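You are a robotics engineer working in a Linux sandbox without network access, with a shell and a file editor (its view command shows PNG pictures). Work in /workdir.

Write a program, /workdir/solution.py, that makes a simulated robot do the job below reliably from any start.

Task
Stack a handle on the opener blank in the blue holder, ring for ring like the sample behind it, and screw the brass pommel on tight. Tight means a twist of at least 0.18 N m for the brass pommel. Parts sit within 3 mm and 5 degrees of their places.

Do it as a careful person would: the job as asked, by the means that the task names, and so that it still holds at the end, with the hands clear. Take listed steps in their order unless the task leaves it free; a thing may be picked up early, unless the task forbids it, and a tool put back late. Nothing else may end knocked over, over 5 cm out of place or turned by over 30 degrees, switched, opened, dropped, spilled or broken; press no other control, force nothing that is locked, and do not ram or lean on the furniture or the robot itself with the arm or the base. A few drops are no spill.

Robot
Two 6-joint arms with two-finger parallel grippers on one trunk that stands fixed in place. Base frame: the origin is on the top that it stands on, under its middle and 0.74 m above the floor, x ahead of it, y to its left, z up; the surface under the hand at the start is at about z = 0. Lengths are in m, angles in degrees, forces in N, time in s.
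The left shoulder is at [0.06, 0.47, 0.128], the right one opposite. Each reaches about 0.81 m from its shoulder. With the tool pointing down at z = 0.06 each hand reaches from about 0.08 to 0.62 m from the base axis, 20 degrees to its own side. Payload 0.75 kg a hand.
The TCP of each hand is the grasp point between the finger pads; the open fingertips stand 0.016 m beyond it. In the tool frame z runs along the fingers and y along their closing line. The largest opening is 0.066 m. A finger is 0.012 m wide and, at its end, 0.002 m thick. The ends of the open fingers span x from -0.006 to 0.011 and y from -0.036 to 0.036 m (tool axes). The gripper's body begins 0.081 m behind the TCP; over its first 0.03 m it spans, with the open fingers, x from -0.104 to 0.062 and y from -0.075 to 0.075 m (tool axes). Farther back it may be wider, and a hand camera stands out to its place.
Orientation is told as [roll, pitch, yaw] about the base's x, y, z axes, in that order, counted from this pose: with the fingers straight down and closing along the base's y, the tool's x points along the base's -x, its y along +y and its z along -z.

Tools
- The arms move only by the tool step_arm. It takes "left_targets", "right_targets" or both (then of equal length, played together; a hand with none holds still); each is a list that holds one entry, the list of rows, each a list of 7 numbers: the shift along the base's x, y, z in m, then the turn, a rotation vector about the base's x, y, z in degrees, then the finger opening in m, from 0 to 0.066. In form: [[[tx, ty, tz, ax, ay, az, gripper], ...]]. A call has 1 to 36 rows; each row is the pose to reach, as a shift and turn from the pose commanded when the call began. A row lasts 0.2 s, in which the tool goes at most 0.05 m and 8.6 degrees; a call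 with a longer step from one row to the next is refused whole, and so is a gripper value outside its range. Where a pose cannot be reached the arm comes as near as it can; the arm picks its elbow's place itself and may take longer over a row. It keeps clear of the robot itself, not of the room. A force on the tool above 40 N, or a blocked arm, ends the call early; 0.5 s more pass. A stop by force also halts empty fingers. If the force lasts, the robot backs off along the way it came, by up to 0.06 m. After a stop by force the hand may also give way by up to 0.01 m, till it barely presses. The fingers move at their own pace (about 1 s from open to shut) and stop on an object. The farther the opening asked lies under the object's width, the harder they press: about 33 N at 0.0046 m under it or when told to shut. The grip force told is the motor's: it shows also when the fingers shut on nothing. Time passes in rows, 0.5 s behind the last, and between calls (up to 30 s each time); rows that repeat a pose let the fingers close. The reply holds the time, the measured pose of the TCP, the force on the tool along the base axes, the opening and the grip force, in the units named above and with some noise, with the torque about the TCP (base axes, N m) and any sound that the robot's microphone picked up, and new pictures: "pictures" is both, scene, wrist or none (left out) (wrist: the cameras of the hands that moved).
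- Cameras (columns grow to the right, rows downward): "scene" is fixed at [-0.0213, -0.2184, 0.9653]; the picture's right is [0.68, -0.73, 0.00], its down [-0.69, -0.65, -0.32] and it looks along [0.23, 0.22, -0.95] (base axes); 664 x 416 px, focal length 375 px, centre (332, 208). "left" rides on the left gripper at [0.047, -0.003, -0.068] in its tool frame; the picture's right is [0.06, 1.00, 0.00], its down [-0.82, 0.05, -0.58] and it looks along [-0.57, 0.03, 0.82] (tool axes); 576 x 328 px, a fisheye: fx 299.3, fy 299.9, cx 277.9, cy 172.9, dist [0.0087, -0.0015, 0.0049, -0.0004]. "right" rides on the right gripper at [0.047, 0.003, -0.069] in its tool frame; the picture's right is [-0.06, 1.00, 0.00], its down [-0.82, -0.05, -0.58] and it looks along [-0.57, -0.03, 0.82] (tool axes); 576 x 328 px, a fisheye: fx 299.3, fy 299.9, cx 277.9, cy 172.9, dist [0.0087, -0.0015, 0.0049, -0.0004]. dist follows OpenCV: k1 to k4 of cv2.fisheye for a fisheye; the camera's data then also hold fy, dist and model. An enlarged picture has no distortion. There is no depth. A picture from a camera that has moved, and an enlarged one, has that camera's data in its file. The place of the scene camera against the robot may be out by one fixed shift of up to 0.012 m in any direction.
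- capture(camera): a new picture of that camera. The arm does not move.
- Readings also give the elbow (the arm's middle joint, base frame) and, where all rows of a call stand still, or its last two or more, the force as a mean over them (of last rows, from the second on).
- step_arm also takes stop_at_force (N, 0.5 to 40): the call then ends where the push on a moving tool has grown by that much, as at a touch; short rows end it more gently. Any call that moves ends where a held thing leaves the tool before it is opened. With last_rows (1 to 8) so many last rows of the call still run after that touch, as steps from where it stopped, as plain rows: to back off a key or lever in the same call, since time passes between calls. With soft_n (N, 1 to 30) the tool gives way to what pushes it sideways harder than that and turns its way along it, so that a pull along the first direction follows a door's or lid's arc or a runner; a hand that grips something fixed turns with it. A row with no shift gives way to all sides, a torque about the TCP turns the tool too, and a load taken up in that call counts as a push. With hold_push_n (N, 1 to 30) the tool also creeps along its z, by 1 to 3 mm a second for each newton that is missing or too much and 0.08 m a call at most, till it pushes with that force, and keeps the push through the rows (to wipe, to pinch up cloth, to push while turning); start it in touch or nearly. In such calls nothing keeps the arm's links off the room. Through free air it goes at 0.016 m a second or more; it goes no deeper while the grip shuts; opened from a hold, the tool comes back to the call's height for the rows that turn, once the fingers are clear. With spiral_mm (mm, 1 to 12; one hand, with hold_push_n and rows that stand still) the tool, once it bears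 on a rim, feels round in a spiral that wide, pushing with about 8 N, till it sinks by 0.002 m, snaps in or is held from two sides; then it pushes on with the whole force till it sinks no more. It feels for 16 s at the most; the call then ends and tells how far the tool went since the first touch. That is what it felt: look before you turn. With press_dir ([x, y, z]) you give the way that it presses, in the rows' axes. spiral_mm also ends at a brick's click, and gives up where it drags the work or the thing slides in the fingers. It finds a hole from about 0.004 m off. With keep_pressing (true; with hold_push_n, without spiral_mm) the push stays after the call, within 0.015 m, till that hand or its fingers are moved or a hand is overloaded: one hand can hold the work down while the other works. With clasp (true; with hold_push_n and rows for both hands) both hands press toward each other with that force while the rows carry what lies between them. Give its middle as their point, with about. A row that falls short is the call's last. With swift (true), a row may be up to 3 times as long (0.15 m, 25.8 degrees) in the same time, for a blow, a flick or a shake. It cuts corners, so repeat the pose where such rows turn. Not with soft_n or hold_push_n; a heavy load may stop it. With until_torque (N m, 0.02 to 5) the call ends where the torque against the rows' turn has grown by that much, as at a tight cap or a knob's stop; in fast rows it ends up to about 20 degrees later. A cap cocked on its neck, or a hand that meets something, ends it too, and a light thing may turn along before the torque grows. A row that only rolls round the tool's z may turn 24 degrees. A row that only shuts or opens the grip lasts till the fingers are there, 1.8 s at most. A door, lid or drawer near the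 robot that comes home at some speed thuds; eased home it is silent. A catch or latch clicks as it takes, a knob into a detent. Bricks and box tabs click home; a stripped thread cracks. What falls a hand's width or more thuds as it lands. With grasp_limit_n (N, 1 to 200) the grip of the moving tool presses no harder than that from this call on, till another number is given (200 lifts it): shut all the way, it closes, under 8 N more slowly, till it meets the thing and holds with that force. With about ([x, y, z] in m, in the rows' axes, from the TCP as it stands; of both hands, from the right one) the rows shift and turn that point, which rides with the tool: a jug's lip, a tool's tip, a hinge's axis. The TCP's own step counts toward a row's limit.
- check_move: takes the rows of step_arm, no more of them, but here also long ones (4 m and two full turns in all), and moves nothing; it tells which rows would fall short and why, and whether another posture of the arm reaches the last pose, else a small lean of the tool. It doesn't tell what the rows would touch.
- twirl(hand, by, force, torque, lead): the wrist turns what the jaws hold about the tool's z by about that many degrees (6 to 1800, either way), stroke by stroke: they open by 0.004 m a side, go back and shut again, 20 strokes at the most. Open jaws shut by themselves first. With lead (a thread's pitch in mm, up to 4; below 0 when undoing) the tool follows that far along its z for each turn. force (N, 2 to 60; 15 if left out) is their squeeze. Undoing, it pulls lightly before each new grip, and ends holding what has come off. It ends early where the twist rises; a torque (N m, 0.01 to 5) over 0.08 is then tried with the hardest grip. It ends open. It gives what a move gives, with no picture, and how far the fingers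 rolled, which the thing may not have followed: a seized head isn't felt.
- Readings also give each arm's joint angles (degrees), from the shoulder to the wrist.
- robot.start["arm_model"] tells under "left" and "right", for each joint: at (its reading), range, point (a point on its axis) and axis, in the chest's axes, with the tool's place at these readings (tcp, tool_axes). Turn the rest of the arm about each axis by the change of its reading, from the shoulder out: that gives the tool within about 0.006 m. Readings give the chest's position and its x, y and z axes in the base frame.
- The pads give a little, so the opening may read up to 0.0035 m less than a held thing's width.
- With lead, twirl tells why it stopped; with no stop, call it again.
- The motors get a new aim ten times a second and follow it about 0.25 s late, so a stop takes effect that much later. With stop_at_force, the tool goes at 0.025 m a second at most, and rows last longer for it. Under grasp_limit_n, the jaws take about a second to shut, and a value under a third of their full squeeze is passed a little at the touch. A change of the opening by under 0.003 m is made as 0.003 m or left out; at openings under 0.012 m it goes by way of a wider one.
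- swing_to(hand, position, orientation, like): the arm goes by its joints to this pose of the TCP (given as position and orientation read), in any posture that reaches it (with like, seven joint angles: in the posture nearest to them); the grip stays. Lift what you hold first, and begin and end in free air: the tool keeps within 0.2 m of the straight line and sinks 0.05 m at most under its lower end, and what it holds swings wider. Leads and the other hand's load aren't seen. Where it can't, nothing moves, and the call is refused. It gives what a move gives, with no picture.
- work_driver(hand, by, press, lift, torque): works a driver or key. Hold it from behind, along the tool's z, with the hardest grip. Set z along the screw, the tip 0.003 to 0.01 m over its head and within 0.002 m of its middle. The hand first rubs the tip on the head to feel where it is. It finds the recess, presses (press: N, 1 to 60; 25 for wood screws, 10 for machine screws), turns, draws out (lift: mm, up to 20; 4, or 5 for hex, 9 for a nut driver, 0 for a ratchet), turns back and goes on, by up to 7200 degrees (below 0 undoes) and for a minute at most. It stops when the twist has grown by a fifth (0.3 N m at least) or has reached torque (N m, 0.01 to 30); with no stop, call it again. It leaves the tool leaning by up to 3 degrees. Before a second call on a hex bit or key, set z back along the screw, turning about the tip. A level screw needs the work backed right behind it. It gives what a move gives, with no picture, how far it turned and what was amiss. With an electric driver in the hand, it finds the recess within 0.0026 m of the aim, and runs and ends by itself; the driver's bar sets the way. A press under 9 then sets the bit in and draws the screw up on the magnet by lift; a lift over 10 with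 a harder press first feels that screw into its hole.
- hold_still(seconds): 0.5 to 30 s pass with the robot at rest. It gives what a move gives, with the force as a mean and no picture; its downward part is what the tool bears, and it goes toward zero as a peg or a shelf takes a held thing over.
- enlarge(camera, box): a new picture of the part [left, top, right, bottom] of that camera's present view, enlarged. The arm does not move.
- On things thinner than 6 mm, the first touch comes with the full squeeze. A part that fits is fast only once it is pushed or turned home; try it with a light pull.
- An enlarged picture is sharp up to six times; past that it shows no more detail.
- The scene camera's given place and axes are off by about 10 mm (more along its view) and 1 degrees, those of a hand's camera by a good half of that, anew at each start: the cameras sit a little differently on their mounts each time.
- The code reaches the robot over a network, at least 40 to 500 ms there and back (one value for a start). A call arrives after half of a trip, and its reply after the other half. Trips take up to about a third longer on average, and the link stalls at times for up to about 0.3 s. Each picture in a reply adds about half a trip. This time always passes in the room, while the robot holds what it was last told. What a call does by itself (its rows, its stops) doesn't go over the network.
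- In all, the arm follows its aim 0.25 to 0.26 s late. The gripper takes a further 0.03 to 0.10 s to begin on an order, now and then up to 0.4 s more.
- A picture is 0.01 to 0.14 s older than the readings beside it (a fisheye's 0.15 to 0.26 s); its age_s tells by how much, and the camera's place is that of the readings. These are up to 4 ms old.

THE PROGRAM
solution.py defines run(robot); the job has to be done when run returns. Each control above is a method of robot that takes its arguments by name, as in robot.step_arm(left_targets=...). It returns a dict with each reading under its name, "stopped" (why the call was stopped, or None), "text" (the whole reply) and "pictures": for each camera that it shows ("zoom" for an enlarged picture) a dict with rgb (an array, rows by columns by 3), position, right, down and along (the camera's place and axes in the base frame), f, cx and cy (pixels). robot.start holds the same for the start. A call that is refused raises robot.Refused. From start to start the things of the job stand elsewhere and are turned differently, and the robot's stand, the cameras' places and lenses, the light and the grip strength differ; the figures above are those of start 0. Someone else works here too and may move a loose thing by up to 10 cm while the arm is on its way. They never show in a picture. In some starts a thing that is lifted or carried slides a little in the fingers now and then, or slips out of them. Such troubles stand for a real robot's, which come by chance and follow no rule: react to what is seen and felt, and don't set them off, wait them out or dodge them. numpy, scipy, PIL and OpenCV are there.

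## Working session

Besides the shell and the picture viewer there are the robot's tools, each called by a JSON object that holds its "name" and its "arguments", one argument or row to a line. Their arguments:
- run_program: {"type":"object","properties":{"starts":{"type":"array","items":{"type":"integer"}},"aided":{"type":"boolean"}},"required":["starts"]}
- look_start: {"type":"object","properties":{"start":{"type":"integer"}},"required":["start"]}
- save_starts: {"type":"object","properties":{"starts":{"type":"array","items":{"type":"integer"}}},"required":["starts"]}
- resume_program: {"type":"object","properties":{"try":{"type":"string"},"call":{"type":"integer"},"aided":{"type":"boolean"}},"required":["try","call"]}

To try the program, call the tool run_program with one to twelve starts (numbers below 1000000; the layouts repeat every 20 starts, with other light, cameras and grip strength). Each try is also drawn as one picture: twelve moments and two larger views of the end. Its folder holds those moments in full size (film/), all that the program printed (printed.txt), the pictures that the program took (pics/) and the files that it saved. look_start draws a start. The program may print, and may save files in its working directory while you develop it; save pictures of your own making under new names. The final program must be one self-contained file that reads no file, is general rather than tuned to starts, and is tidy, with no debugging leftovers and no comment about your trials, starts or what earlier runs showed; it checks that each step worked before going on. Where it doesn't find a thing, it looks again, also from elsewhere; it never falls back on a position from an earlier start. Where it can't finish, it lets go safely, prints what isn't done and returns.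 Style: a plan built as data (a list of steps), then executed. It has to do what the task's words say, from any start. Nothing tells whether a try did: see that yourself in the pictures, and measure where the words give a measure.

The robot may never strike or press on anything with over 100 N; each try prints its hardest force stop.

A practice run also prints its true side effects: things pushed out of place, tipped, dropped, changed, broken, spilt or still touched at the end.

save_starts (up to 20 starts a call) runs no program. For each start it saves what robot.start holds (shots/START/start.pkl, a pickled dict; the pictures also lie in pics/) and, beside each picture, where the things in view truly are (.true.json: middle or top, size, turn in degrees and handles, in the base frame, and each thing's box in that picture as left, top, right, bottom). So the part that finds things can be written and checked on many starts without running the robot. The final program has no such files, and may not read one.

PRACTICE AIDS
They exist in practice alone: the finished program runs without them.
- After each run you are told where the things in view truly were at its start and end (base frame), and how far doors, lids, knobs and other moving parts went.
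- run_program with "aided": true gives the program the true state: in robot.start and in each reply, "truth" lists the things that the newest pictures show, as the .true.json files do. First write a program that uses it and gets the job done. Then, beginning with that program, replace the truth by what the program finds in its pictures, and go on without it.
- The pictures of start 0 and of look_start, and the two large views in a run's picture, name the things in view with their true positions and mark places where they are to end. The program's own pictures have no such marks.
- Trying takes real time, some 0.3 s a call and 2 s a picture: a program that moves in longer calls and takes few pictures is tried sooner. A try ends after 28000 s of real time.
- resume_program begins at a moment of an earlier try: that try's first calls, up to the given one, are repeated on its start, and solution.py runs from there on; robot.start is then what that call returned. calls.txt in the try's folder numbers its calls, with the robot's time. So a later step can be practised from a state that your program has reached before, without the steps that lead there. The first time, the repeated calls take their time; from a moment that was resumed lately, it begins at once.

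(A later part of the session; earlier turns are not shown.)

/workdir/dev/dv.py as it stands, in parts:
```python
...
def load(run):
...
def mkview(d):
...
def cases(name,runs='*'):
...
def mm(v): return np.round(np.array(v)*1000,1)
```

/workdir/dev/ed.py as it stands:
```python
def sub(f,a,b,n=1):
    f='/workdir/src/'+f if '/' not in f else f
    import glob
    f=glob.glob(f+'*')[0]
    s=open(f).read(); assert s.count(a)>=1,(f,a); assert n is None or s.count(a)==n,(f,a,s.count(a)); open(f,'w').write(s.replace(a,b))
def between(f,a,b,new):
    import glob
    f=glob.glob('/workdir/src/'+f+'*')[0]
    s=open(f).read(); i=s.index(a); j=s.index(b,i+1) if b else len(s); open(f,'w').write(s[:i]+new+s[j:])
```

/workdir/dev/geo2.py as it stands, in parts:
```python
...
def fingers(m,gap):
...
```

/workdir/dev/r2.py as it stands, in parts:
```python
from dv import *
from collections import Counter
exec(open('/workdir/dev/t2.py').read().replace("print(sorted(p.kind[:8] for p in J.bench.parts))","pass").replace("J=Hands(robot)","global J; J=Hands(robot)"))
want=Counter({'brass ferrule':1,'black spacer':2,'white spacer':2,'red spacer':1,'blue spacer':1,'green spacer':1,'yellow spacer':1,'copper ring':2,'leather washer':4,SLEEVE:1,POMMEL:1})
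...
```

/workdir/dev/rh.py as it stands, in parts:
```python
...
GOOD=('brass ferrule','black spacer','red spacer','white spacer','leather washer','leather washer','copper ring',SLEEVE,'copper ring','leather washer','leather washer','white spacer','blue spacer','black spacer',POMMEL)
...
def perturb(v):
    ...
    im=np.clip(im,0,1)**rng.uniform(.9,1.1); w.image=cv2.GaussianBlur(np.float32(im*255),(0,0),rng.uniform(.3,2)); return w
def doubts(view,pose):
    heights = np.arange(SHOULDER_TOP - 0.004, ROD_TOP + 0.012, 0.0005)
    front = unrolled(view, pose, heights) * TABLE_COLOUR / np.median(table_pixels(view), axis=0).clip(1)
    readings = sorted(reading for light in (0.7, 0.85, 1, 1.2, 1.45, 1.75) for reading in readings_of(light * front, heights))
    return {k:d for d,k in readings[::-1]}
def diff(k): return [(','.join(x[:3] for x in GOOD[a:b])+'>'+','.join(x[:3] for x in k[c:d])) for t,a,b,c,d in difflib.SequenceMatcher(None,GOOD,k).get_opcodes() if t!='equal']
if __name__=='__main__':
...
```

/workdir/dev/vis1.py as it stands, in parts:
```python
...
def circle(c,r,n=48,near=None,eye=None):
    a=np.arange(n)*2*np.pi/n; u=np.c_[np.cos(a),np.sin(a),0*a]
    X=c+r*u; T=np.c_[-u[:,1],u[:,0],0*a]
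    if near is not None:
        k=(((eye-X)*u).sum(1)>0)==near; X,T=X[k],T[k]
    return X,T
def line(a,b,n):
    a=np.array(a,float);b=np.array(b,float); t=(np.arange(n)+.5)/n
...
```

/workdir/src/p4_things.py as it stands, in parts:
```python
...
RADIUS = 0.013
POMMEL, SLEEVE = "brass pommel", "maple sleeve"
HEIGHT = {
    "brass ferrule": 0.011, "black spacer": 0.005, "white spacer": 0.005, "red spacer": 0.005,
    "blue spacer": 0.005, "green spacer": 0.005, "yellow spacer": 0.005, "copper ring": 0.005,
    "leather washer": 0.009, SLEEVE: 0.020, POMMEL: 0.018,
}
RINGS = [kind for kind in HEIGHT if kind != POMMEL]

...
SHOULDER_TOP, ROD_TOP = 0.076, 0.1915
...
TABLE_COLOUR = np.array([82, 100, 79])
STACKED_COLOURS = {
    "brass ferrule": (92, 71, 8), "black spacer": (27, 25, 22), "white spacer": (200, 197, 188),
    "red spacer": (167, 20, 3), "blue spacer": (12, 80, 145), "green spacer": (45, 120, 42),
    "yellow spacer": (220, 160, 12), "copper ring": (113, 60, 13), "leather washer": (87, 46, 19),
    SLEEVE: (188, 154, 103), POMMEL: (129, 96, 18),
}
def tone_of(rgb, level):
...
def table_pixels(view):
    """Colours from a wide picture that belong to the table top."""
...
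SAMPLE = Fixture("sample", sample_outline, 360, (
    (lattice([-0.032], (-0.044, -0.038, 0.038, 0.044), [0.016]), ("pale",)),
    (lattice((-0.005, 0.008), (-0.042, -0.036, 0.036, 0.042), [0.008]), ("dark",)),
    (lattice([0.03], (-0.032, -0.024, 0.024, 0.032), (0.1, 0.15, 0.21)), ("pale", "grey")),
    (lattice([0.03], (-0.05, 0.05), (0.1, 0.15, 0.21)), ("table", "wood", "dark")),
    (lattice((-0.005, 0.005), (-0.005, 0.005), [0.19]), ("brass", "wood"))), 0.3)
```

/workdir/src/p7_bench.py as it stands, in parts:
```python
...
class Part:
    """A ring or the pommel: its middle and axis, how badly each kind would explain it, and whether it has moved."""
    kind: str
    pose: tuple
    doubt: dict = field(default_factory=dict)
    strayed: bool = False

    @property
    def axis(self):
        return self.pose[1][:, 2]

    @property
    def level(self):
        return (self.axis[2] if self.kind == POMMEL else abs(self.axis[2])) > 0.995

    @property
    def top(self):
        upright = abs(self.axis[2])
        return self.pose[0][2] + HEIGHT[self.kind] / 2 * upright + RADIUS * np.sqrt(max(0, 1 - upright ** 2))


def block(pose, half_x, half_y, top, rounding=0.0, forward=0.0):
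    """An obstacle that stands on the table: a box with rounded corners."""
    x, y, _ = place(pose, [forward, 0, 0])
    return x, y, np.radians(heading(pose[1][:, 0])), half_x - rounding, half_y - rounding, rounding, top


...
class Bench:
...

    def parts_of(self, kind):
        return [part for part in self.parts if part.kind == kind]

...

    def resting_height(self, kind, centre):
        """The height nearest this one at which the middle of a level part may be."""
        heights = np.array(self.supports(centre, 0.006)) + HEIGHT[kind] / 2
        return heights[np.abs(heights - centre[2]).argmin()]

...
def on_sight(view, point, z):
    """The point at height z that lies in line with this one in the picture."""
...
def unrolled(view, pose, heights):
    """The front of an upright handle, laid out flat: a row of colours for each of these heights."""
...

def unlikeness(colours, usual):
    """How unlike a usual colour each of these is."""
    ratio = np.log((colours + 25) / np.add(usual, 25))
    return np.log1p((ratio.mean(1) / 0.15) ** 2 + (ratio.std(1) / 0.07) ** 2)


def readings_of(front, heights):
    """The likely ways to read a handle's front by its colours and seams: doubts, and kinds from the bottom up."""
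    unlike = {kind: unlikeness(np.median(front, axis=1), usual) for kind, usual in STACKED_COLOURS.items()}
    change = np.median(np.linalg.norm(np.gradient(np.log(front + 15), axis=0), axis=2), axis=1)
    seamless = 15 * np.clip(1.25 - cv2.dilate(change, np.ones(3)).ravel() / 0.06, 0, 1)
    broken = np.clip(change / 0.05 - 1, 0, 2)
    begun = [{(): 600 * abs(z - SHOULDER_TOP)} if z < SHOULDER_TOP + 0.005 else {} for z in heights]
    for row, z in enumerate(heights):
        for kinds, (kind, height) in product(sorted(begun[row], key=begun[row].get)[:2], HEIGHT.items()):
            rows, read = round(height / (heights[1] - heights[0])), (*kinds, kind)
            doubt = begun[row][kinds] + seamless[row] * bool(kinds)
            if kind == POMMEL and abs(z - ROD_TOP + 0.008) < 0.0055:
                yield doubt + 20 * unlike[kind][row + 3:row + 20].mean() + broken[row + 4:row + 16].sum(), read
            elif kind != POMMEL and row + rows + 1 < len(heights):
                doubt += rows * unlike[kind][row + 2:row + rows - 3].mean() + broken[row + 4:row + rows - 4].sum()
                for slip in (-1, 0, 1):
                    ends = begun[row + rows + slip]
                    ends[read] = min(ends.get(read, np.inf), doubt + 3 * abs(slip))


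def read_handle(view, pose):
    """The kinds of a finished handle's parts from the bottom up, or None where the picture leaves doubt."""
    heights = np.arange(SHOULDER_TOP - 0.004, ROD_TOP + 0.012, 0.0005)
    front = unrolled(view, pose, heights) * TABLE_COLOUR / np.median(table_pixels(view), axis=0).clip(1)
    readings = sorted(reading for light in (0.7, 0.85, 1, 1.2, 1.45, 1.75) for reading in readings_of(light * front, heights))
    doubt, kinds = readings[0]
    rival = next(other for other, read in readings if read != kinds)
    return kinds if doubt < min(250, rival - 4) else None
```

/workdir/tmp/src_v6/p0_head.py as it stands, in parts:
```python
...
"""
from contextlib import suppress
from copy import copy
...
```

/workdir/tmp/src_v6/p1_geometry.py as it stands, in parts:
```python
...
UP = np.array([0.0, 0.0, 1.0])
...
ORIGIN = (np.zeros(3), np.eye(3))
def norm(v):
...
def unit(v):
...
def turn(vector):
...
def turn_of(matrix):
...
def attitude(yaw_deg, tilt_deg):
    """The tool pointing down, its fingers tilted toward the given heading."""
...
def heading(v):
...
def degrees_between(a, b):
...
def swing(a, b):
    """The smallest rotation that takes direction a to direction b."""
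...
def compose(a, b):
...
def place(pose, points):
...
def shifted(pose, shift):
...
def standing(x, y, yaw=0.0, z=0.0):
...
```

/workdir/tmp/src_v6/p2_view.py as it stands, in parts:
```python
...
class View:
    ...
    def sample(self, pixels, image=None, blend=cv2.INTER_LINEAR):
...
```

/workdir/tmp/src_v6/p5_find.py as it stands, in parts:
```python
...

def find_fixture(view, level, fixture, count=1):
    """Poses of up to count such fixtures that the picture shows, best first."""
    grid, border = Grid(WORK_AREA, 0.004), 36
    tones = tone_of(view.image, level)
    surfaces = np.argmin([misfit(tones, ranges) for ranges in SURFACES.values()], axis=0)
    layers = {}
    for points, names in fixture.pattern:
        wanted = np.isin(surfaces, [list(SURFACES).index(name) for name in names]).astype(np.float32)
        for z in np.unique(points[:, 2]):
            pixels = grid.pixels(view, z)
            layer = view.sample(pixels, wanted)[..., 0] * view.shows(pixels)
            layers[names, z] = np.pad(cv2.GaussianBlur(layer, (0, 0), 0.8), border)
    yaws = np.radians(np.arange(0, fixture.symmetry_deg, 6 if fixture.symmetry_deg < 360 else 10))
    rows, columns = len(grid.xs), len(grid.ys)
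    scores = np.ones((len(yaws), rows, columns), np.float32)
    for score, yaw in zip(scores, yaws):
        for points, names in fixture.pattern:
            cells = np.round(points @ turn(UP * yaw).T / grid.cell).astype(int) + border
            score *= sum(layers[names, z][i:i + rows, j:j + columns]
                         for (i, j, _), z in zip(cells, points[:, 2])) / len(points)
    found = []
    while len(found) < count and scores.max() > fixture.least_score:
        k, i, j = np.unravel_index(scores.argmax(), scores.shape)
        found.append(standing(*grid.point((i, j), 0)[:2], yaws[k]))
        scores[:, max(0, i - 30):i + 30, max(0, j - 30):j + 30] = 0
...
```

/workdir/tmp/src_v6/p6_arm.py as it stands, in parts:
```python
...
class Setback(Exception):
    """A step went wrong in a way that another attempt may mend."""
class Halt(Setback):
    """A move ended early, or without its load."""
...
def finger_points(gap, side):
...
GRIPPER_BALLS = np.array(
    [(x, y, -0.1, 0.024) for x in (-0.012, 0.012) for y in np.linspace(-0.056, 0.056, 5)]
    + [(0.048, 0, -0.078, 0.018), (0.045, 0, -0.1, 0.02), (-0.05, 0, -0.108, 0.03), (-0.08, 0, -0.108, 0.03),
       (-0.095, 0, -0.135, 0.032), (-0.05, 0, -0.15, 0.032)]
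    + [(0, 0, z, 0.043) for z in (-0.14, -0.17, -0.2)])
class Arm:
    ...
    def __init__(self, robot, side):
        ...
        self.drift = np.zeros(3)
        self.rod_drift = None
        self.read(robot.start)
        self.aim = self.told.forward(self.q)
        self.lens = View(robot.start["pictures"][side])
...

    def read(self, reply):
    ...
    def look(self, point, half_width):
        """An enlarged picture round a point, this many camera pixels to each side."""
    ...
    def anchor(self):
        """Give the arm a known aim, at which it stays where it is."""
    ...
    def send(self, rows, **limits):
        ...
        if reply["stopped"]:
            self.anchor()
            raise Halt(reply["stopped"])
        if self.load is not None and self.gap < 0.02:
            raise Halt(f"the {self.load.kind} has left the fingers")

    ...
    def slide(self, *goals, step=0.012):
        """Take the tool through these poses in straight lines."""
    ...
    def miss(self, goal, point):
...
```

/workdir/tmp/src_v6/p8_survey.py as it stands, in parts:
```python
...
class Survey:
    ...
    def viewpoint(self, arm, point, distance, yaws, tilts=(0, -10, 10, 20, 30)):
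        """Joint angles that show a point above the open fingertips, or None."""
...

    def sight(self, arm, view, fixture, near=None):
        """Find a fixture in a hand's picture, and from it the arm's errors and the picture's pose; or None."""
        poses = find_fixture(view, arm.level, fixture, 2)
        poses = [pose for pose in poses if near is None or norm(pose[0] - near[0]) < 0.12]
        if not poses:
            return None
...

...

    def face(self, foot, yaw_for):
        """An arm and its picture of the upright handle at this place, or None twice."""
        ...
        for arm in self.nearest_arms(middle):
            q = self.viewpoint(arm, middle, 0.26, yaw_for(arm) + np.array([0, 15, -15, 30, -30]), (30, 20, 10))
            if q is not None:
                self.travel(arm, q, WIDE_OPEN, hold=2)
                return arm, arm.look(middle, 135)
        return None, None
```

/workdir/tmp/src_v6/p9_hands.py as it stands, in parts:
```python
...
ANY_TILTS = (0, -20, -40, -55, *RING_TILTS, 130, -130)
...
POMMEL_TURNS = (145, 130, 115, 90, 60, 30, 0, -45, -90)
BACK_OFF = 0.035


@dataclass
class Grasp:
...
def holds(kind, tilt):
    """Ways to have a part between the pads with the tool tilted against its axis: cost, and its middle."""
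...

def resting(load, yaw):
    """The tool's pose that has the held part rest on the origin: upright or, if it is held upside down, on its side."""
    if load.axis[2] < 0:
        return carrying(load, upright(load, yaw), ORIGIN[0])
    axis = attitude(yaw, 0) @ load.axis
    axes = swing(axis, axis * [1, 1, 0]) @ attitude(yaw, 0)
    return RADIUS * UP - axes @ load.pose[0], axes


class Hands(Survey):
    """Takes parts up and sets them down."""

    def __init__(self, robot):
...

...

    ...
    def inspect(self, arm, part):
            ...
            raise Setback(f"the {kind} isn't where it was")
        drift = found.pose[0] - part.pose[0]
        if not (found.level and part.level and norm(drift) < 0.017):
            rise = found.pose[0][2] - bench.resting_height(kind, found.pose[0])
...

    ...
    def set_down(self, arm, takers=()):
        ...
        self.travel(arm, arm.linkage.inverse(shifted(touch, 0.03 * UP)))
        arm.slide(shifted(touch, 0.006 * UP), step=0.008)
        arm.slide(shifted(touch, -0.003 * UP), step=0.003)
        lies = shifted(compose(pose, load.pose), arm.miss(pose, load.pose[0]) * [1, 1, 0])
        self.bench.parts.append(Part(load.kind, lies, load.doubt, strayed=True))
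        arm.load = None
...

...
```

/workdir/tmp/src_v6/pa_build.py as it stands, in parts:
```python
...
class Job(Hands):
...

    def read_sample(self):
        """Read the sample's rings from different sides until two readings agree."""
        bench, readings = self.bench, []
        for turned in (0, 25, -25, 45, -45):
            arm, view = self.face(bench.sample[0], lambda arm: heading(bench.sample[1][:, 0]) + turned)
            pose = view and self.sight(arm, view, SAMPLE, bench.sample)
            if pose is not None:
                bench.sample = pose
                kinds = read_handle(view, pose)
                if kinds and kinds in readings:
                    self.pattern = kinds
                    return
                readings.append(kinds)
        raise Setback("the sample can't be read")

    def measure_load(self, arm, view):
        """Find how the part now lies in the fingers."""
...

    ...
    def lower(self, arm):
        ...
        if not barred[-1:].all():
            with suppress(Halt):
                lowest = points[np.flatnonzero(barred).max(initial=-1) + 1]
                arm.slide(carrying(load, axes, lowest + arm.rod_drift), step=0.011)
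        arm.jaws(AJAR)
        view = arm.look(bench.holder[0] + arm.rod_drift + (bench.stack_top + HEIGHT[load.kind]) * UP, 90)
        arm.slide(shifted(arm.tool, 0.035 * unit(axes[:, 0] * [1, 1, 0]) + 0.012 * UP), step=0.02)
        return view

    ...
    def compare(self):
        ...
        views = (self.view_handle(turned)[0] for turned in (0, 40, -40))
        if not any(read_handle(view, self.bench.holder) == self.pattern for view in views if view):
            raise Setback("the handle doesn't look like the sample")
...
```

```bash
cd /workdir/dev; export OMP_NUM_THREADS=1; cat > d7.py <<'E'
from rh import *
heights = np.arange(SHOULDER_TOP - 0.004, ROD_TOP + 0.012, 0.0005)
S=[]
for d in cases('handle'):
    if d['run'].endswith('35'): continue
    v=mkview(d['view'])
    for k in range(4):
        w=perturb(v) if k else v
        S.append((k,d['run'],unrolled(w,d['pose'],heights),np.median(table_pixels(w),axis=0)))
pickle.dump(S,open('/workdir/tmp/fronts.pkl','wb'))
E
python d7.py; cat > d8.py <<'E'
from rh import *
import rh,dv,collections
S=pickle.load(open('/workdir/tmp/fronts.pkl','rb')); heights = np.arange(SHOULDER_TOP - 0.004, ROD_TOP + 0.012, 0.0005)
def ev(off=10,sh=.06,ss=.14,sb=.25,cast=1,lights=(.8,1,1.25,1.55)):
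    def unl(colours,usual):
        t=tone_of(colours+off,0); u=tone_of(np.add(usual,off),0); h,s,b=(t-u).T
        h=2*np.sin(np.radians(h)/2)*np.sqrt(t[:,1]*u[1])
        return np.log1p((h/sh)**2+(s/ss)**2+(b/sb)**2)
    dv.unlikeness=unl; M=[];W=collections.Counter();G=[]
    for k,run,f,tb in S:
        g=TABLE_COLOUR/tb; g=g[1]*(g/g[1])**cast
        R=sorted(r for l in lights for r in readings_of(f*g*l,heights))
        gd=next((d for d,r in R if r==GOOD),999); wd,w=next((d,r) for d,r in R if r!=GOOD); M.append(max(-30,wd-gd)); G.append(gd)
        if wd-gd<5: W[str(diff(w))]+=1
    M=np.array(M); real=M[::4]
    print(dict(off=off,sh=sh,ss=ss,sb=sb,cast=cast),'real min %.0f p10 %.0f'%(real.min(),np.percentile(real,10)),'cost %.0f'%max(G[::4]),'| pert <0: %d <5: %d p10 %.0f'%((M<0).sum(),(M<5).sum(),np.percentile(M,10)),W.most_common(3),flush=True)
if __name__=='__main__':
    for k in eval(sys.argv[1]): ev(**k)
E
(python d8.py "[{},dict(cast=0),dict(cast=.5),dict(off=0),dict(off=25)]" & python d8.py "[dict(sh=.04),dict(sh=.09),dict(ss=.2),dict(sb=.35),dict(sb=.18)]"; wait) | cut -c1-260
```

```text
{'off': 10, 'sh': 0.06, 'ss': 0.14, 'sb': 0.25, 'cast': 1} real min -13 p10 13 cost 191 | pert <0: 7 <5: 16 p10 5 [("['bra>yel,yel']", 7), ("['bra>yel']", 5), ("['bla>cop']", 2)]
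{'off': 10, 'sh': 0.04, 'ss': 0.14, 'sb': 0.25, 'cast': 1} real min -14 p10 11 cost 222 | pert <0: 15 <5: 22 p10 1 [("['bra>yel']", 12), ("['bra>yel,yel']", 7), ("['bla>cop']", 2)]
{'off': 10, 'sh': 0.06, 'ss': 0.14, 'sb': 0.25, 'cast': 0} real min -14 p10 16 cost 183 | pert <0: 8 <5: 23 p10 3 [("['bla>cop']", 7), ("['bra>yel,yel']", 7), ("['bra>yel']", 5)]
{'off': 10, 'sh': 0.09, 'ss': 0.14, 'sb': 0.25, 'cast': 1} real min -17 p10 13 cost 190 | pert <0: 6 <5: 14 p10 5 [("['bra>yel,yel']", 6), ("['bra>cop']", 4), ("['bla>cop']", 3)]
{'off': 10, 'sh': 0.06, 'ss': 0.14, 'sb': 0.25, 'cast': 0.5} real min -13 p10 18 cost 187 | pert <0: 8 <5: 14 p10 6 [("['bra>yel,yel']", 6), ("['bla>cop']", 4), ("['bra>yel']", 3)]
{'off': 10, 'sh': 0.06, 'ss': 0.2, 'sb': 0.25, 'cast': 1} real min -12 p10 13 cost 159 | pert <0: 7 <5: 18 p10 5 [("['bra>yel,yel']", 7), ("['bla>cop']", 3), ("['bla>']", 3)]
{'off': 0, 'sh': 0.06, 'ss': 0.14, 'sb': 0.25, 'cast': 1} real min -13 p10 13 cost 210 | pert <0: 11 <5: 23 p10 2 [("['bra>yel,yel']", 8), ("['bra>yel']", 7), ("['bla>cop']", 5)]
{'off': 10, 'sh': 0.06, 'ss': 0.14, 'sb': 0.35, 'cast': 1} real min -4 p10 12 cost 160 | pert <0: 9 <5: 21 p10 4 [("['bra>yel']", 12), ("['bra>yel,yel']", 6), ("['bla>cop']", 2)]
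{'off': 25, 'sh': 0.06, 'ss': 0.14, 'sb': 0.25, 'cast': 1} real min -7 p10 15 cost 166 | pert <0: 6 <5: 12 p10 8 [("['bra>yel,yel']", 6), ("['bra>yel']", 5), ("['bra>cop']", 1)]
{'off': 10, 'sh': 0.06, 'ss': 0.14, 'sb': 0.18, 'cast': 1} real min -30 p10 15 cost 246 | pert <0: 9 <5: 19 p10 3 [("['bra>yel,yel']", 8), ("['bla>cop']", 4), ("['bla>']", 3)]
```

```bash
cd /workdir/dev; export OMP_NUM_THREADS=1; python - <<'E'
s=open('d8.py').read()
s=s.replace("def ev(off=10,sh=.06,ss=.14,sb=.25,cast=1,","def ev(off=25,sh=.06,ss=.14,sb=.25,cast=.7,mb=.6,fer=(105,78,8),")
s=s.replace("(b/sb)**2)","(b/(mb if usual in metals else sb))**2)").replace("    def unl(","    STACKED_COLOURS['brass ferrule']=fer; metals=[STACKED_COLOURS[k] for k in HEIGHT if k.split()[0] in('brass','copper')]\n    def unl(")
s=s.replace("cast=cast)","cast=cast,mb=mb,fer=fer,n=len(lights))")
open('d8.py','w').write(s)
E
(python d8.py "[{},dict(mb=.4),dict(fer=(120,88,8)),dict(off=40,sh=.05,ss=.12,sb=.2),dict(lights=(.85,1.1,1.4))]" & python d8.py "[dict(sh=.045),dict(sh=.08),dict(ss=.2),dict(cast=1),dict(mb=.25,fer=(125,90,8))]"; wait) | cut -c1-300
```

```text
{'off': 25, 'sh': 0.06, 'ss': 0.14, 'sb': 0.25, 'cast': 0.7, 'mb': 0.6, 'fer': (105, 78, 8), 'n': 4} real min 10 p10 16 cost 136 | pert <0: 2 <5: 12 p10 7 [("['bla>cop']", 5), ("['bra>yel']", 3), ("['bra,bla>yel,whi']", 2)]
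{'off': 25, 'sh': 0.045, 'ss': 0.14, 'sb': 0.25, 'cast': 0.7, 'mb': 0.6, 'fer': (105, 78, 8), 'n': 4} real min 9 p10 14 cost 154 | pert <0: 6 <5: 19 p10 5 [("['bra>yel']", 11), ("['bla>cop']", 4), ("['bra>yel,yel']", 1)]
{'off': 25, 'sh': 0.08, 'ss': 0.14, 'sb': 0.25, 'cast': 0.7, 'mb': 0.6, 'fer': (105, 78, 8), 'n': 4} real min 10 p10 16 cost 128 | pert <0: 2 <5: 10 p10 7 [("['bla>cop']", 5), ("['bra>cop']", 4), ("['bra,bla>yel,yel,cop']", 1)]
{'off': 25, 'sh': 0.06, 'ss': 0.14, 'sb': 0.25, 'cast': 0.7, 'mb': 0.4, 'fer': (105, 78, 8), 'n': 4} real min 6 p10 17 cost 140 | pert <0: 2 <5: 12 p10 6 [("['bra>yel']", 4), ("['bla>cop']", 4), ("['bra>yel,yel']", 2)]
{'off': 25, 'sh': 0.06, 'ss': 0.2, 'sb': 0.25, 'cast': 0.7, 'mb': 0.6, 'fer': (105, 78, 8), 'n': 4} real min 13 p10 14 cost 113 | pert <0: 3 <5: 14 p10 6 [("['bla>cop']", 10), ("['bra>yel,yel']", 1), ("['bra>bla']", 1)]
{'off': 25, 'sh': 0.06, 'ss': 0.14, 'sb': 0.25, 'cast': 0.7, 'mb': 0.6, 'fer': (120, 88, 8), 'n': 4} real min 10 p10 15 cost 137 | pert <0: 6 <5: 20 p10 4 [("['bra>yel']", 10), ("['bla>cop']", 6), ("['bra>cop']", 2)]
{'off': 25, 'sh': 0.06, 'ss': 0.14, 'sb': 0.25, 'cast': 1, 'mb': 0.6, 'fer': (105, 78, 8), 'n': 4} real min 10 p10 16 cost 146 | pert <0: 3 <5: 13 p10 7 [("['bra>yel']", 5), ("['bla>cop']", 4), ("['bra>cop']", 2)]
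{'off': 40, 'sh': 0.05, 'ss': 0.12, 'sb': 0.2, 'cast': 0.7, 'mb': 0.6, 'fer': (105, 78, 8), 'n': 4} real min 10 p10 18 cost 152 | pert <0: 2 <5: 10 p10 8 [("['bla>cop']", 4), ("['bra>cop']", 3), ("['bra>yel']", 2)]
{'off': 25, 'sh': 0.06, 'ss': 0.14, 'sb': 0.25, 'cast': 0.7, 'mb': 0.6, 'fer': (105, 78, 8), 'n': 3} real min 12 p10 17 cost 147 | pert <0: 2 <5: 12 p10 6 [("['bla>cop']", 7), ("['bra>yel']", 5)]
{'off': 25, 'sh': 0.06, 'ss': 0.14, 'sb': 0.25, 'cast': 0.7, 'mb': 0.25, 'fer': (125, 90, 8), 'n': 4} real min 1 p10 6 cost 145 | pert <0: 22 <5: 41 p10 -24 [("['bra>yel']", 33), ("['bra>cop']", 5), ("['bla>cop']", 2)]
```

```bash
cd /workdir/dev; export OMP_NUM_THREADS=1; cat > e.py <<'E'
from ed import *
sub('p0','from contextlib','from collections import Counter\nfrom contextlib')
sub('p4','"brass ferrule": (92, 71, 8)','"brass ferrule": (105, 78, 8)')
sub('p4','RINGS = [kind for kind in HEIGHT if kind != POMMEL]','METALS = ("brass ferrule", "copper ring", POMMEL)')
between('p7','def unlikeness','\n\ndef readings_of','''def unlikeness(colours, kind):
    """How unlike the flank of this kind of part each of these colours is."""
    tones, usual = tone_of(colours + 25, 0), tone_of(np.add(STACKED_COLOURS[kind], 25), 0)
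    hue, saturation, brightness = (tones - usual).T
    hue = 2 * np.sin(np.radians(hue) / 2) * np.sqrt(tones[:, 1] * usual[1])
    return np.log1p((hue / 0.07) ** 2 + (saturation / 0.14) ** 2 + (brightness / (0.55 if kind in METALS else 0.25)) ** 2)
''')
sub('p7','{kind: unlikeness(np.median(front, axis=1), usual) for kind, usual in STACKED_COLOURS.items()}','{kind: unlikeness(np.median(front, axis=1), kind) for kind in HEIGHT}')
sub('p7','600 * abs(z - SHOULDER_TOP)}','((z - SHOULDER_TOP - 0.001) / 0.0012) ** 2}')
between('p7','def read_handle',None,'''def read_handle(view, pose, stock):
    """The kinds of a finished handle's parts from the bottom up, most likely from this stock; None in doubt."""
    heights = np.arange(SHOULDER_TOP - 0.004, ROD_TOP + 0.012, 0.0005)
    gains = TABLE_COLOUR / np.median(table_pixels(view), axis=0).clip(1)
    front = unrolled(view, pose, heights) * gains ** 0.7 * gains[1] ** 0.3
    readings = sorted((doubt + 5 * sum((Counter(kinds) - Counter(stock)).values()), kinds)
                      for light in (0.8, 1, 1.25, 1.55) for doubt, kinds in readings_of(light * front, heights))
    doubt, kinds = readings[0]
    rival = next(other for other, read in readings if read != kinds)
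    return kinds if doubt < min(230, rival - 4) else None
''')
sub('p7','''    def parts_of(self, kind):''','''    @property
    def stock(self):
        return [*self.stacked, *(part.kind for part in self.parts)]

    def parts_of(self, kind):''')
sub('p5','def find_fixture(view, level, fixture, count=1):\n    """Poses of up to count such fixtures that the picture shows, best first."""',
 'def find_fixture(view, level, fixture, count=1, near=None):\n    """Poses of up to count such fixtures that the picture shows, best first; if a pose is given, only like it."""')
sub('p5','''    rows, columns = len''','''    if near is not None:
        yaws = np.radians(heading(near[1][:, 0]) + np.arange(-42, 43, 6))
    rows, columns = len''')
sub('p5','''    found = []
    while''','''    if near is not None:
        scores *= np.hypot(grid.xs[:, None] - near[0][0], grid.ys - near[0][1]) < 0.12
    found = []
    while''')
sub('p8','fixture, near=None):','fixture, near):')
sub('p8','''        poses = find_fixture(view, arm.level, fixture, 2)
        poses = [pose for pose in poses if near is None or norm(pose[0] - near[0]) < 0.12]
''','''        poses = find_fixture(view, arm.level, fixture, near=near)
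''')
sub('p8','def face(self, foot, yaw_for):','def face(self, foot, yaw_for, distance=0.26):')
sub('p8','self.viewpoint(arm, middle, 0.26, yaw_for','self.viewpoint(arm, middle, distance, yaw_for')
sub('p8','return arm, arm.look(middle, 135)','return arm, arm.look(middle, 145)')
between('pa','    def read_sample','    def measure_load','''    def read_sample(self):
        """Place the sample from afar, then read its rings from different sides until two readings agree."""
        bench, readings = self.bench, []
        for distance, turned in ((0.36, 0), *((0.26, turned) for turned in (0, 25, -25, 45, -45))):
            arm, view = self.face(bench.sample[0], lambda arm: heading(bench.sample[1][:, 0]) + turned, distance)
            pose = view and self.sight(arm, view, SAMPLE, bench.sample)
            if pose is not None:
                bench.sample = pose
                kinds = read_handle(view, pose, bench.stock)
                if kinds and kinds in readings:
                    self.pattern = kinds
                    return
                readings.append(kinds)
        raise Setback("the sample can't be read")

''')
sub('pa','read_handle(view, self.bench.holder) ==','read_handle(view, self.bench.holder, [*self.bench.stock, POMMEL]) ==')
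E
python e.py; python - <<'E'
s=open('rh.py').read()
a=s.index('def doubts'); b=s.index('def diff')
s=s[:a]+'''def doubts(view,pose,stock=GOOD+('green spacer','yellow spacer')):
    heights = np.arange(SHOULDER_TOP - 0.004, ROD_TOP + 0.012, 0.0005)
    gains = TABLE_COLOUR / np.median(table_pixels(view), axis=0).clip(1)
    front = unrolled(view, pose, heights) * gains ** 0.7 * gains[1] ** 0.3
    readings = sorted((doubt + 5 * sum((Counter(kinds) - Counter(stock)).values()), kinds)
                      for light in (0.8, 1, 1.25, 1.55) for doubt, kinds in readings_of(light * front, heights))
    return {k:d for d,k in readings[::-1]}
'''+s[b:]
open('rh.py','w').write(s)
E
grep -n RINGS ../src/*.py; time python rh.py | cut -c1-130
```

```text
20 20  38/ 24 102/ 19  82/ 24 125/ 17  51/ 22 103/ 21 ['cop>yel'] ['cop>yel']
20 22  42/ 25  90/ 26 100/ 19 153/ 20 110/ 23  69/ 31 ['cop>yel'] ['bla>cop']
20 328  50/ 26 151/ 17 116/ 21  54/ 32  70/ 29  58/ 34 ['cop>yel'] ['bla>cop']
24 19  88/ 27 131/ 23 110/ 25  94/ 26 138/ 15  88/ 27 ['red>cop'] ['bla>cop']
24 21  94/ 25 158/ 14  87/ 25 205/  6  99/ 25 126/ 19 ['red>cop'] ['bla>cop']
24 348 109/ 28  99/ 23 161/  9 110/ 19 159/  7 146/  3 ['lea>cop,cop'] ['bla>cop']
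27 19  47/ 24 130/ 20  88/ 24  66/ 24  77/ 31  85/ 21 ['cop>yel'] ['cop>yel']
27 21  43/ 31 149/ 22  71/ 25 181/ 15  68/ 28  73/ 25 ['cop>yel'] ['bla>cop']
27 356 131/ 15 216/ 10 220/  5 133/ 13 154/ 15 189/ 12 ['bra>yel,yel'] ['bla>cop']
34 19  70/ 22 121/ 21 119/ 21 151/ 15 137/ 15 102/ 23 ['cop>yel'] ['bra>yel']
34 21  68/ 24  79/ 24 107/ 23  99/ 18 108/ 19 122/ 18 ['bla>cop'] ['bla>cop']
34 374 129/ 14 145/ 18 185/  9 132/ 17 357/ -5 198/ 11 ['cop>yel'] ['lea>cop,cop']
22 21  63/ 31  69/ 29 130/ 15  69/ 28  75/ 26 136/ 15 ['lea>cop,cop'] ['bla>cop']
22 23  63/ 26  98/ 23  92/ 25  90/ 19 181/ 15  84/ 25 ['bla>cop'] ['bra>cop']
22 345  64/ 24 130/ 17 122/ 17 150/ 12 134/ 12  92/ 21 ['bla>cop'] ['bla>cop']
25 19  33/ 28 161/ 20 113/ 23  39/ 23  40/ 28 149/ 21 ['bla>cop'] ['bla>cop']
25 21  37/ 27  56/ 23  75/ 20 130/ 16 101/ 15  41/ 25 ['bla>cop'] ['bla>cop']
25 361 121/ 19 130/ 16 175/ 16 142/ 20 168/ 15 133/ 23 ['cop>yel'] ['bla>cop']
26 19  62/ 29 115/ 23 193/ 15 121/ 14 115/ 15 109/ 19 ['bla>cop'] ['bla>cop']
26 21  72/ 23 112/ 19 114/ 23 127/ 15 170/ 10 137/ 20 ['bla>cop'] ['bla>cop']
26 373  73/ 23 102/ 20 160/ 15  71/ 21  93/ 19  87/ 23 ['bla>cop'] ['bla>cop']
28 19  28/ 25 103/ 14  29/ 29  51/ 25 107/ 14 184/ 17 ['cop>yel'] ['bla>cop']
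28 21  47/ 30 168/ 14  89/ 25 138/ 17  64/ 25  71/ 29 ['bla>cop'] ['bla>cop']
28 23  45/ 25  72/ 22 100/ 23  98/ 21  64/ 23  71/ 28 ['cop>yel'] ['bla>cop']
28 355 103/ 20  97/ 18 102/ 24 169/ 18 136/ 25 139/ 16 ['cop>yel'] ['bla>cop']
29 20  89/ 28 221/ 10 151/ 14 109/ 24  98/ 21 146/ 16 ['bra>cop'] ['bla>cop']
29 22  88/ 24  97/ 20 239/ 11 104/ 23 234/  8 128/ 23 ['bra>cop'] ['bra>cop']
29 24 106/ 24 171/  9 184/ 12 132/ 14 126/ 10 168/ 10 ['bla>cop'] ['bra>yel']
29 26  76/ 26 167/ 18 176/ 15 129/ 22 170/ 17  98/ 26 ['bla>cop'] ['bla>cop']
31 30  50/ 28 127/ 19 125/ 21 128/ 16  98/ 19  96/ 21 ['red>cop'] ['bla>cop']
31 32  53/ 27 124/ 19 120/ 18  85/ 21 140/ 16 125/ 17 ['red>cop'] ['bla>cop']
32 19  54/ 34  96/ 20 113/ 18 124/ 14  68/ 29 137/ 19 ['lea>cop,cop'] ['bla>cop']
32 21  47/ 30  90/ 25  70/ 24 123/ 25 155/ 19  90/ 23 ['bla>cop'] ['bra>cop']
33 21  34/ 31 112/ 26 131/ 20  95/ 27  81/ 23 106/ 20 ['bla>cop'] ['bla>cop']
33 23  40/ 26  73/ 23 109/ 28  75/ 28  68/ 22  96/ 16 ['cop>yel'] ['bla>cop']
35 18 999/-827 999/-809 999/-801 999/-813 999/-807 999/-769 ['bra>', '>whi', '>whi', '>cop'] ['bra>', '>whi', '>whi', '>cop']
50 21  63/ 23  83/ 20 116/ 14  77/ 19 103/ 15 118/ 18 ['bla>cop'] ['bla>cop']
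50 23  70/ 23 132/  9  92/ 15 101/ 20 108/ 10  75/ 22 ['bla>cop'] ['bla>cop']
51 30  62/ 26 118/ 17 148/ 14 168/ 13  78/ 26 111/ 24 ['bla>cop'] ['bla>cop']
51 32  57/ 25  96/ 26  69/ 26 108/ 23  89/ 20  95/ 15 ['bla>cop'] ['bla>cop']
51 364  69/ 24 144/ 11 113/ 16 130/ 16  89/ 23  84/ 20 ['bla>cop'] ['bla>cop']
real	0m49.195s
user	0m48.383s
sys	0m0.736s
```

```bash
cd /workdir/dev; export OMP_NUM_THREADS=1; cat > e.py <<'E'
from ed import *
sub('p9','BACK_OFF = 0.035\n','BACK_OFF = 0.035\n# Leaning farther than this, the gripper\'s body would reach the table before the fingers.\nMOST_LEAN = np.radians(39)\n')
between('p9','def resting','\n\nclass Hands','''def resting(load, yaw):
    """The tool's pose that has the held part touch the table at the origin, as nearly upright as can be."""
    lean = turn_of(swing(attitude(yaw, 0) @ load.axis, UP))
    axes = turn(unit(lean) * min(norm(lean), MOST_LEAN)) @ attitude(yaw, 0)
    return Part(load.kind, (ORIGIN[0], axes @ load.pose[1])).half_height * UP - axes @ load.pose[0], axes
''')
between('p7','    @property\n    def top(self)','\n\ndef block','''    @property
    def half_height(self):
        upright = abs(self.axis[2])
        return HEIGHT[self.kind] / 2 * upright + RADIUS * np.sqrt(max(0, 1 - upright ** 2))

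    @property
    def top(self):
        return self.pose[0][2] + self.half_height
''')
sub('p9','''        arm.slide(shifted(touch, 0.006 * UP), step=0.008)
        arm.slide(shifted(touch, -0.003 * UP), step=0.003)
        lies = shifted(compose(pose, load.pose), arm.miss(pose, load.pose[0]) * [1, 1, 0])
''','''        with suppress(Halt):
            arm.slide(shifted(touch, 0.006 * UP), step=0.008)
            arm.slide(shifted(touch, -0.002 * UP), step=0.003)
        x, y, _ = place(arm.tool, load.pose[0])
        axes = pose[1] @ load.pose[1]
        lies = standing(x, y, z=HEIGHT[load.kind] / 2) if axes[2, 2] > 0.7 else (np.array([x, y, RADIUS]), axes)
''')
sub('p9','''        drift = found.pose[0] - part.pose[0]
        if not (found''','''        if not found.level:
            lowest = found.half_height + arm.drift[2]
            found.pose = on_sight(view, found.pose[0], max(found.pose[0][2], lowest)), found.pose[1]
        drift = found.pose[0] - part.pose[0]
        if not (found''')
sub('p6','''            self.anchor()
            raise Halt(reply["stopped"])''','''            self.anchor()
            self.knocks += "force" in reply["stopped"]
            raise (Halt if self.knocks < 6 else Impasse)(reply["stopped"])''')
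sub('p6','        self.rod_drift = None\n','        self.rod_drift = None\n        self.knocks = 0\n')
E
python e.py; python - <<'E'
from dv import *
for tilt in ANY_TILTS:
    for kind in ('red spacer',POMMEL):
        for c,m in holds(kind,tilt)[:1]:
            load=Part(kind,(m,attitude(0,tilt).T)); p=resting(load,0)
            print(tilt,kind,mm(p[0]),'body',mm((place(p,GRIPPER_BALLS[:,:3])[:,2]-GRIPPER_BALLS[:,3]).min()),'fingers',mm(place(p,finger_points(.026,1))[:,2].min()),'tilt %.0f'%degrees_between(p[1]@load.axis,UP))
E
grep -h -o "stopped in row.*" ../runs/0[12]*/printed.txt | sed 's/[0-9]\+/N/g' | sort | uniq -c; python - <<'E'
from dv import *
import collections,re
C=collections.Counter()
for r in ('026_start20','028_start22','029_start32'):
    for n,k,x in load(r):
        if x.get('stopped'): C[re.sub(r'[0-9.]+','N',x['stopped'])]+=1
print(C)
E
```

```text
0 brass pommel [ 1.5  0.  18. ] body 78.0 fingers 2.2 tilt 0
-20 red spacer [6.2 0.  7.7] body 51.8 fingers -7.7 tilt 0
-20 brass pommel [ 4.8  0.  10.5] body 54.6 fingers -4.9 tilt 0
-40 red spacer [6.3 0.  4.1] body 7.7 fingers -9.2 tilt 1
-40 brass pommel [5. 0. 9.] body 12.6 fingers -4.2 tilt 1
-55 red spacer [5.  0.  5.8] body 9.4 fingers -7.5 tilt 16
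-55 brass pommel [ 5.  0. 12.] body 15.6 fingers -1.2 tilt 16
20 red spacer [ 1.4  0.  10.4] body 49.3 fingers -7.5 tilt 0
20 brass pommel [ 2.7  0.  13.2] body 52.1 fingers -4.8 tilt 0
26 red spacer [ 0.5  0.  10.5] body 41.6 fingers -7.7 tilt 0
26 brass pommel [ 2.3  0.  13.4] body 44.5 fingers -4.8 tilt 0
32 red spacer [0.2 0.  9.7] body 32.4 fingers -8.6 tilt 0
32 brass pommel [ 1.8  0.  13.7] body 36.4 fingers -4.6 tilt 0
38 red spacer [-0.5  0.   9.7] body 23.6 fingers -8.4 tilt 0
38 brass pommel [ 1.3  0.  13.8] body 27.7 fingers -4.3 tilt 0
45 red spacer [0.6 0.  9.5] body 21.9 fingers -8.6 tilt 6
45 brass pommel [ 1.2  0.  15.2] body 27.6 fingers -2.9 tilt 6
54 red spacer [ 1.2  0.  10.6] body 23.0 fingers -7.4 tilt 15
54 brass pommel [ 1.2  0.  16.9] body 29.3 fingers -1.2 tilt 15
63 red spacer [ 1.2  0.  12.4] body 24.8 fingers -5.6 tilt 24
63 brass pommel [ 1.2  0.  18.4] body 30.8 fingers 0.3 tilt 24
130 red spacer [ 1.2  0.  17.9] body 30.3 fingers -0.2 tilt 91
130 brass pommel [ 1.2  0.  18. ] body 30.4 fingers -0.1 tilt 91
-130 red spacer [ 5.   0.  12.9] body 16.4 fingers -0.4 tilt 91
-130 brass pommel [ 5.  0. 13.] body 16.6 fingers -0.3 tilt 91
      1 stopped in row N (left hand): the held thing left the tool; the commanded pose is now the measured one [N.N, -N.N, N.N] N.N [([N.N, N.N, N.N], N), ([N.N, -N.N, N.N], N)]
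      1 stopped in row N (right hand): the held thing left the tool; the commanded pose is now the measured one
Counter({'the held thing left the tool': 16, 'stopped in row N (right hand): the torque grew by the amount asked; the commanded pose is now the measured one': 2})
```

```bash
cd /workdir/dev; cat ri.py rs.py; cat rec.py | head -40; cat dropper.py rec_drop.py; cat build.sh
```

```text
"""regression of inspect"""
from dv import *
class A: pass
sel=sys.argv[1] if sys.argv[1:] else '*'
ims=[];n=0;t0=time.time()
for d in cases('inspect',sel):
    v=mkview(d['view']); b=mkbench(d['bench']); H=Hands.__new__(Hands); H.bench=b; H.last_seen={}; H.failed_grasps=[]
    part=min(b.parts,key=lambda p:norm(p.pose[0]-d['pose'][0]))
    a=A(); a.level=d['level']; a.drift=d['drift']; a.look=lambda *x:v
    try: r=H.inspect(a,part); out=shifted(r.pose,a.drift)
    except Setback: out=None
    o=d['out']; n+=1
    if (out is None)!=(o is None) or out is not None and (norm(out[0]-o[0])>.0012 or degrees_between(out[1][:,2],o[1][:,2])>3) or d['kind']==POMMEL:
        f=lambda x:None if x is None else '%s t%.0f'%(mm(x[0]),degrees_between(x[1][:,2],UP))
        print(len(ims),d['run'],d['i'],d['kind'],'old',f(o),'new',f(out))
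        ims.append(show(v,part_outline(d['kind']),out or o or d['pose'],250,40))
print(n,time.time()-t0)
mont(ims,'/workdir/tmp/m.png',6)
"""regression of tops_stack"""
from dv import *
n=0
for d in cases('tops'):
    v=mkview(d['view']); b=Bench([]); b.holder=d['holder']; b.stacked=d['stacked']; n+=1
    r=tops_stack(v,d['level'],d['kind'],b,d['top']-b.holder[0]-b.stack_top*UP)
    if bool(r)!=bool(d['out']): print(d['run'],d['i'],d['kind'],d['stacked'][-1:],d['side'],'old',d['out'],'new',r)
print(n)

import pickle as _pk, time as _tm, traceback as _tb
class _Rec:
    def __init__(s,r): s._r=r; s.start=r.start; s.Refused=r.Refused; s.log=[('start',{},s._slim(r.start))]
    def _slim(s,r):
        r=dict(r); r['pictures']={c:{**{k:v for k,v in p.items() if k!='rgb'},'png':cv2.imencode('.png',p['rgb'])[1]} for c,p in (r.get('pictures') or {}).items()}; return r
    def __getattr__(s,n):
        def f(**k):
            try: r=getattr(s._r,n)(**k)
            except s.Refused as e: s.log.append((n,k,{'refused':str(e)})); raise
            s.log.append((n,k,s._slim(r))); return r
        return f
_run=run
def run(robot):
    r=_Rec(robot)
    try: _run(r)
    except Exception: _tb.print_exc()
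    finally: _pk.dump(r.log,open('log.pkl','wb'))

class _Dropper:
    """dev only: lets a carried part go now and then"""
    def __init__(s, r):
        s._r = r; s.start = r.start; s.Refused = r.Refused
        s.rng = np.random.default_rng(int(abs(r.start['left_position'][0]) * 1e4)); s.gap = {}; s.cool = 0
    def __getattr__(s, n):
        def f(**k):
            side = next((h for h in ('left', 'right') if h + '_targets' in k), None)
            if n == 'step_arm' and set(k) == {side + '_targets'}:
                rows = k[side + '_targets'][0]
                if rows[0][6] == 0 and len(rows) > 7 and norm(rows[-1][:3]) > .08 and s.gap.get(side, 0) > .02 and s.rng.random() < .4:
                    j = int(s.rng.integers(1, len(rows) - 1))
                    s._r.step_arm(**{side + '_targets': [rows[:j] + [[*row[:6], .036] for row in rows[j:j + 3]]]})
                    r = s._r.step_arm(**{side + '_targets': [[[0] * 7]]})
                    print('DEV drop at', np.round(r[side + '_position'], 3), 't', r['t'])
                    r = dict(r); r['stopped'] = 'the held thing left the tool'; s.gap[side] = 0
                    return r
            r = getattr(s._r, n)(**k)
            if side: s.gap[side] = r[side + '_finger_gap']
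            return r
        return f
_run0 = run
_run1 = run
def run(robot): _run1(_Dropper(robot))
#!/bin/bash
# build.sh [extra files...] -> solution.py
cd /workdir; cat src/p*.py "$@" > solution.py; python3 -m py_compile solution.py && wc -l solution.py
```

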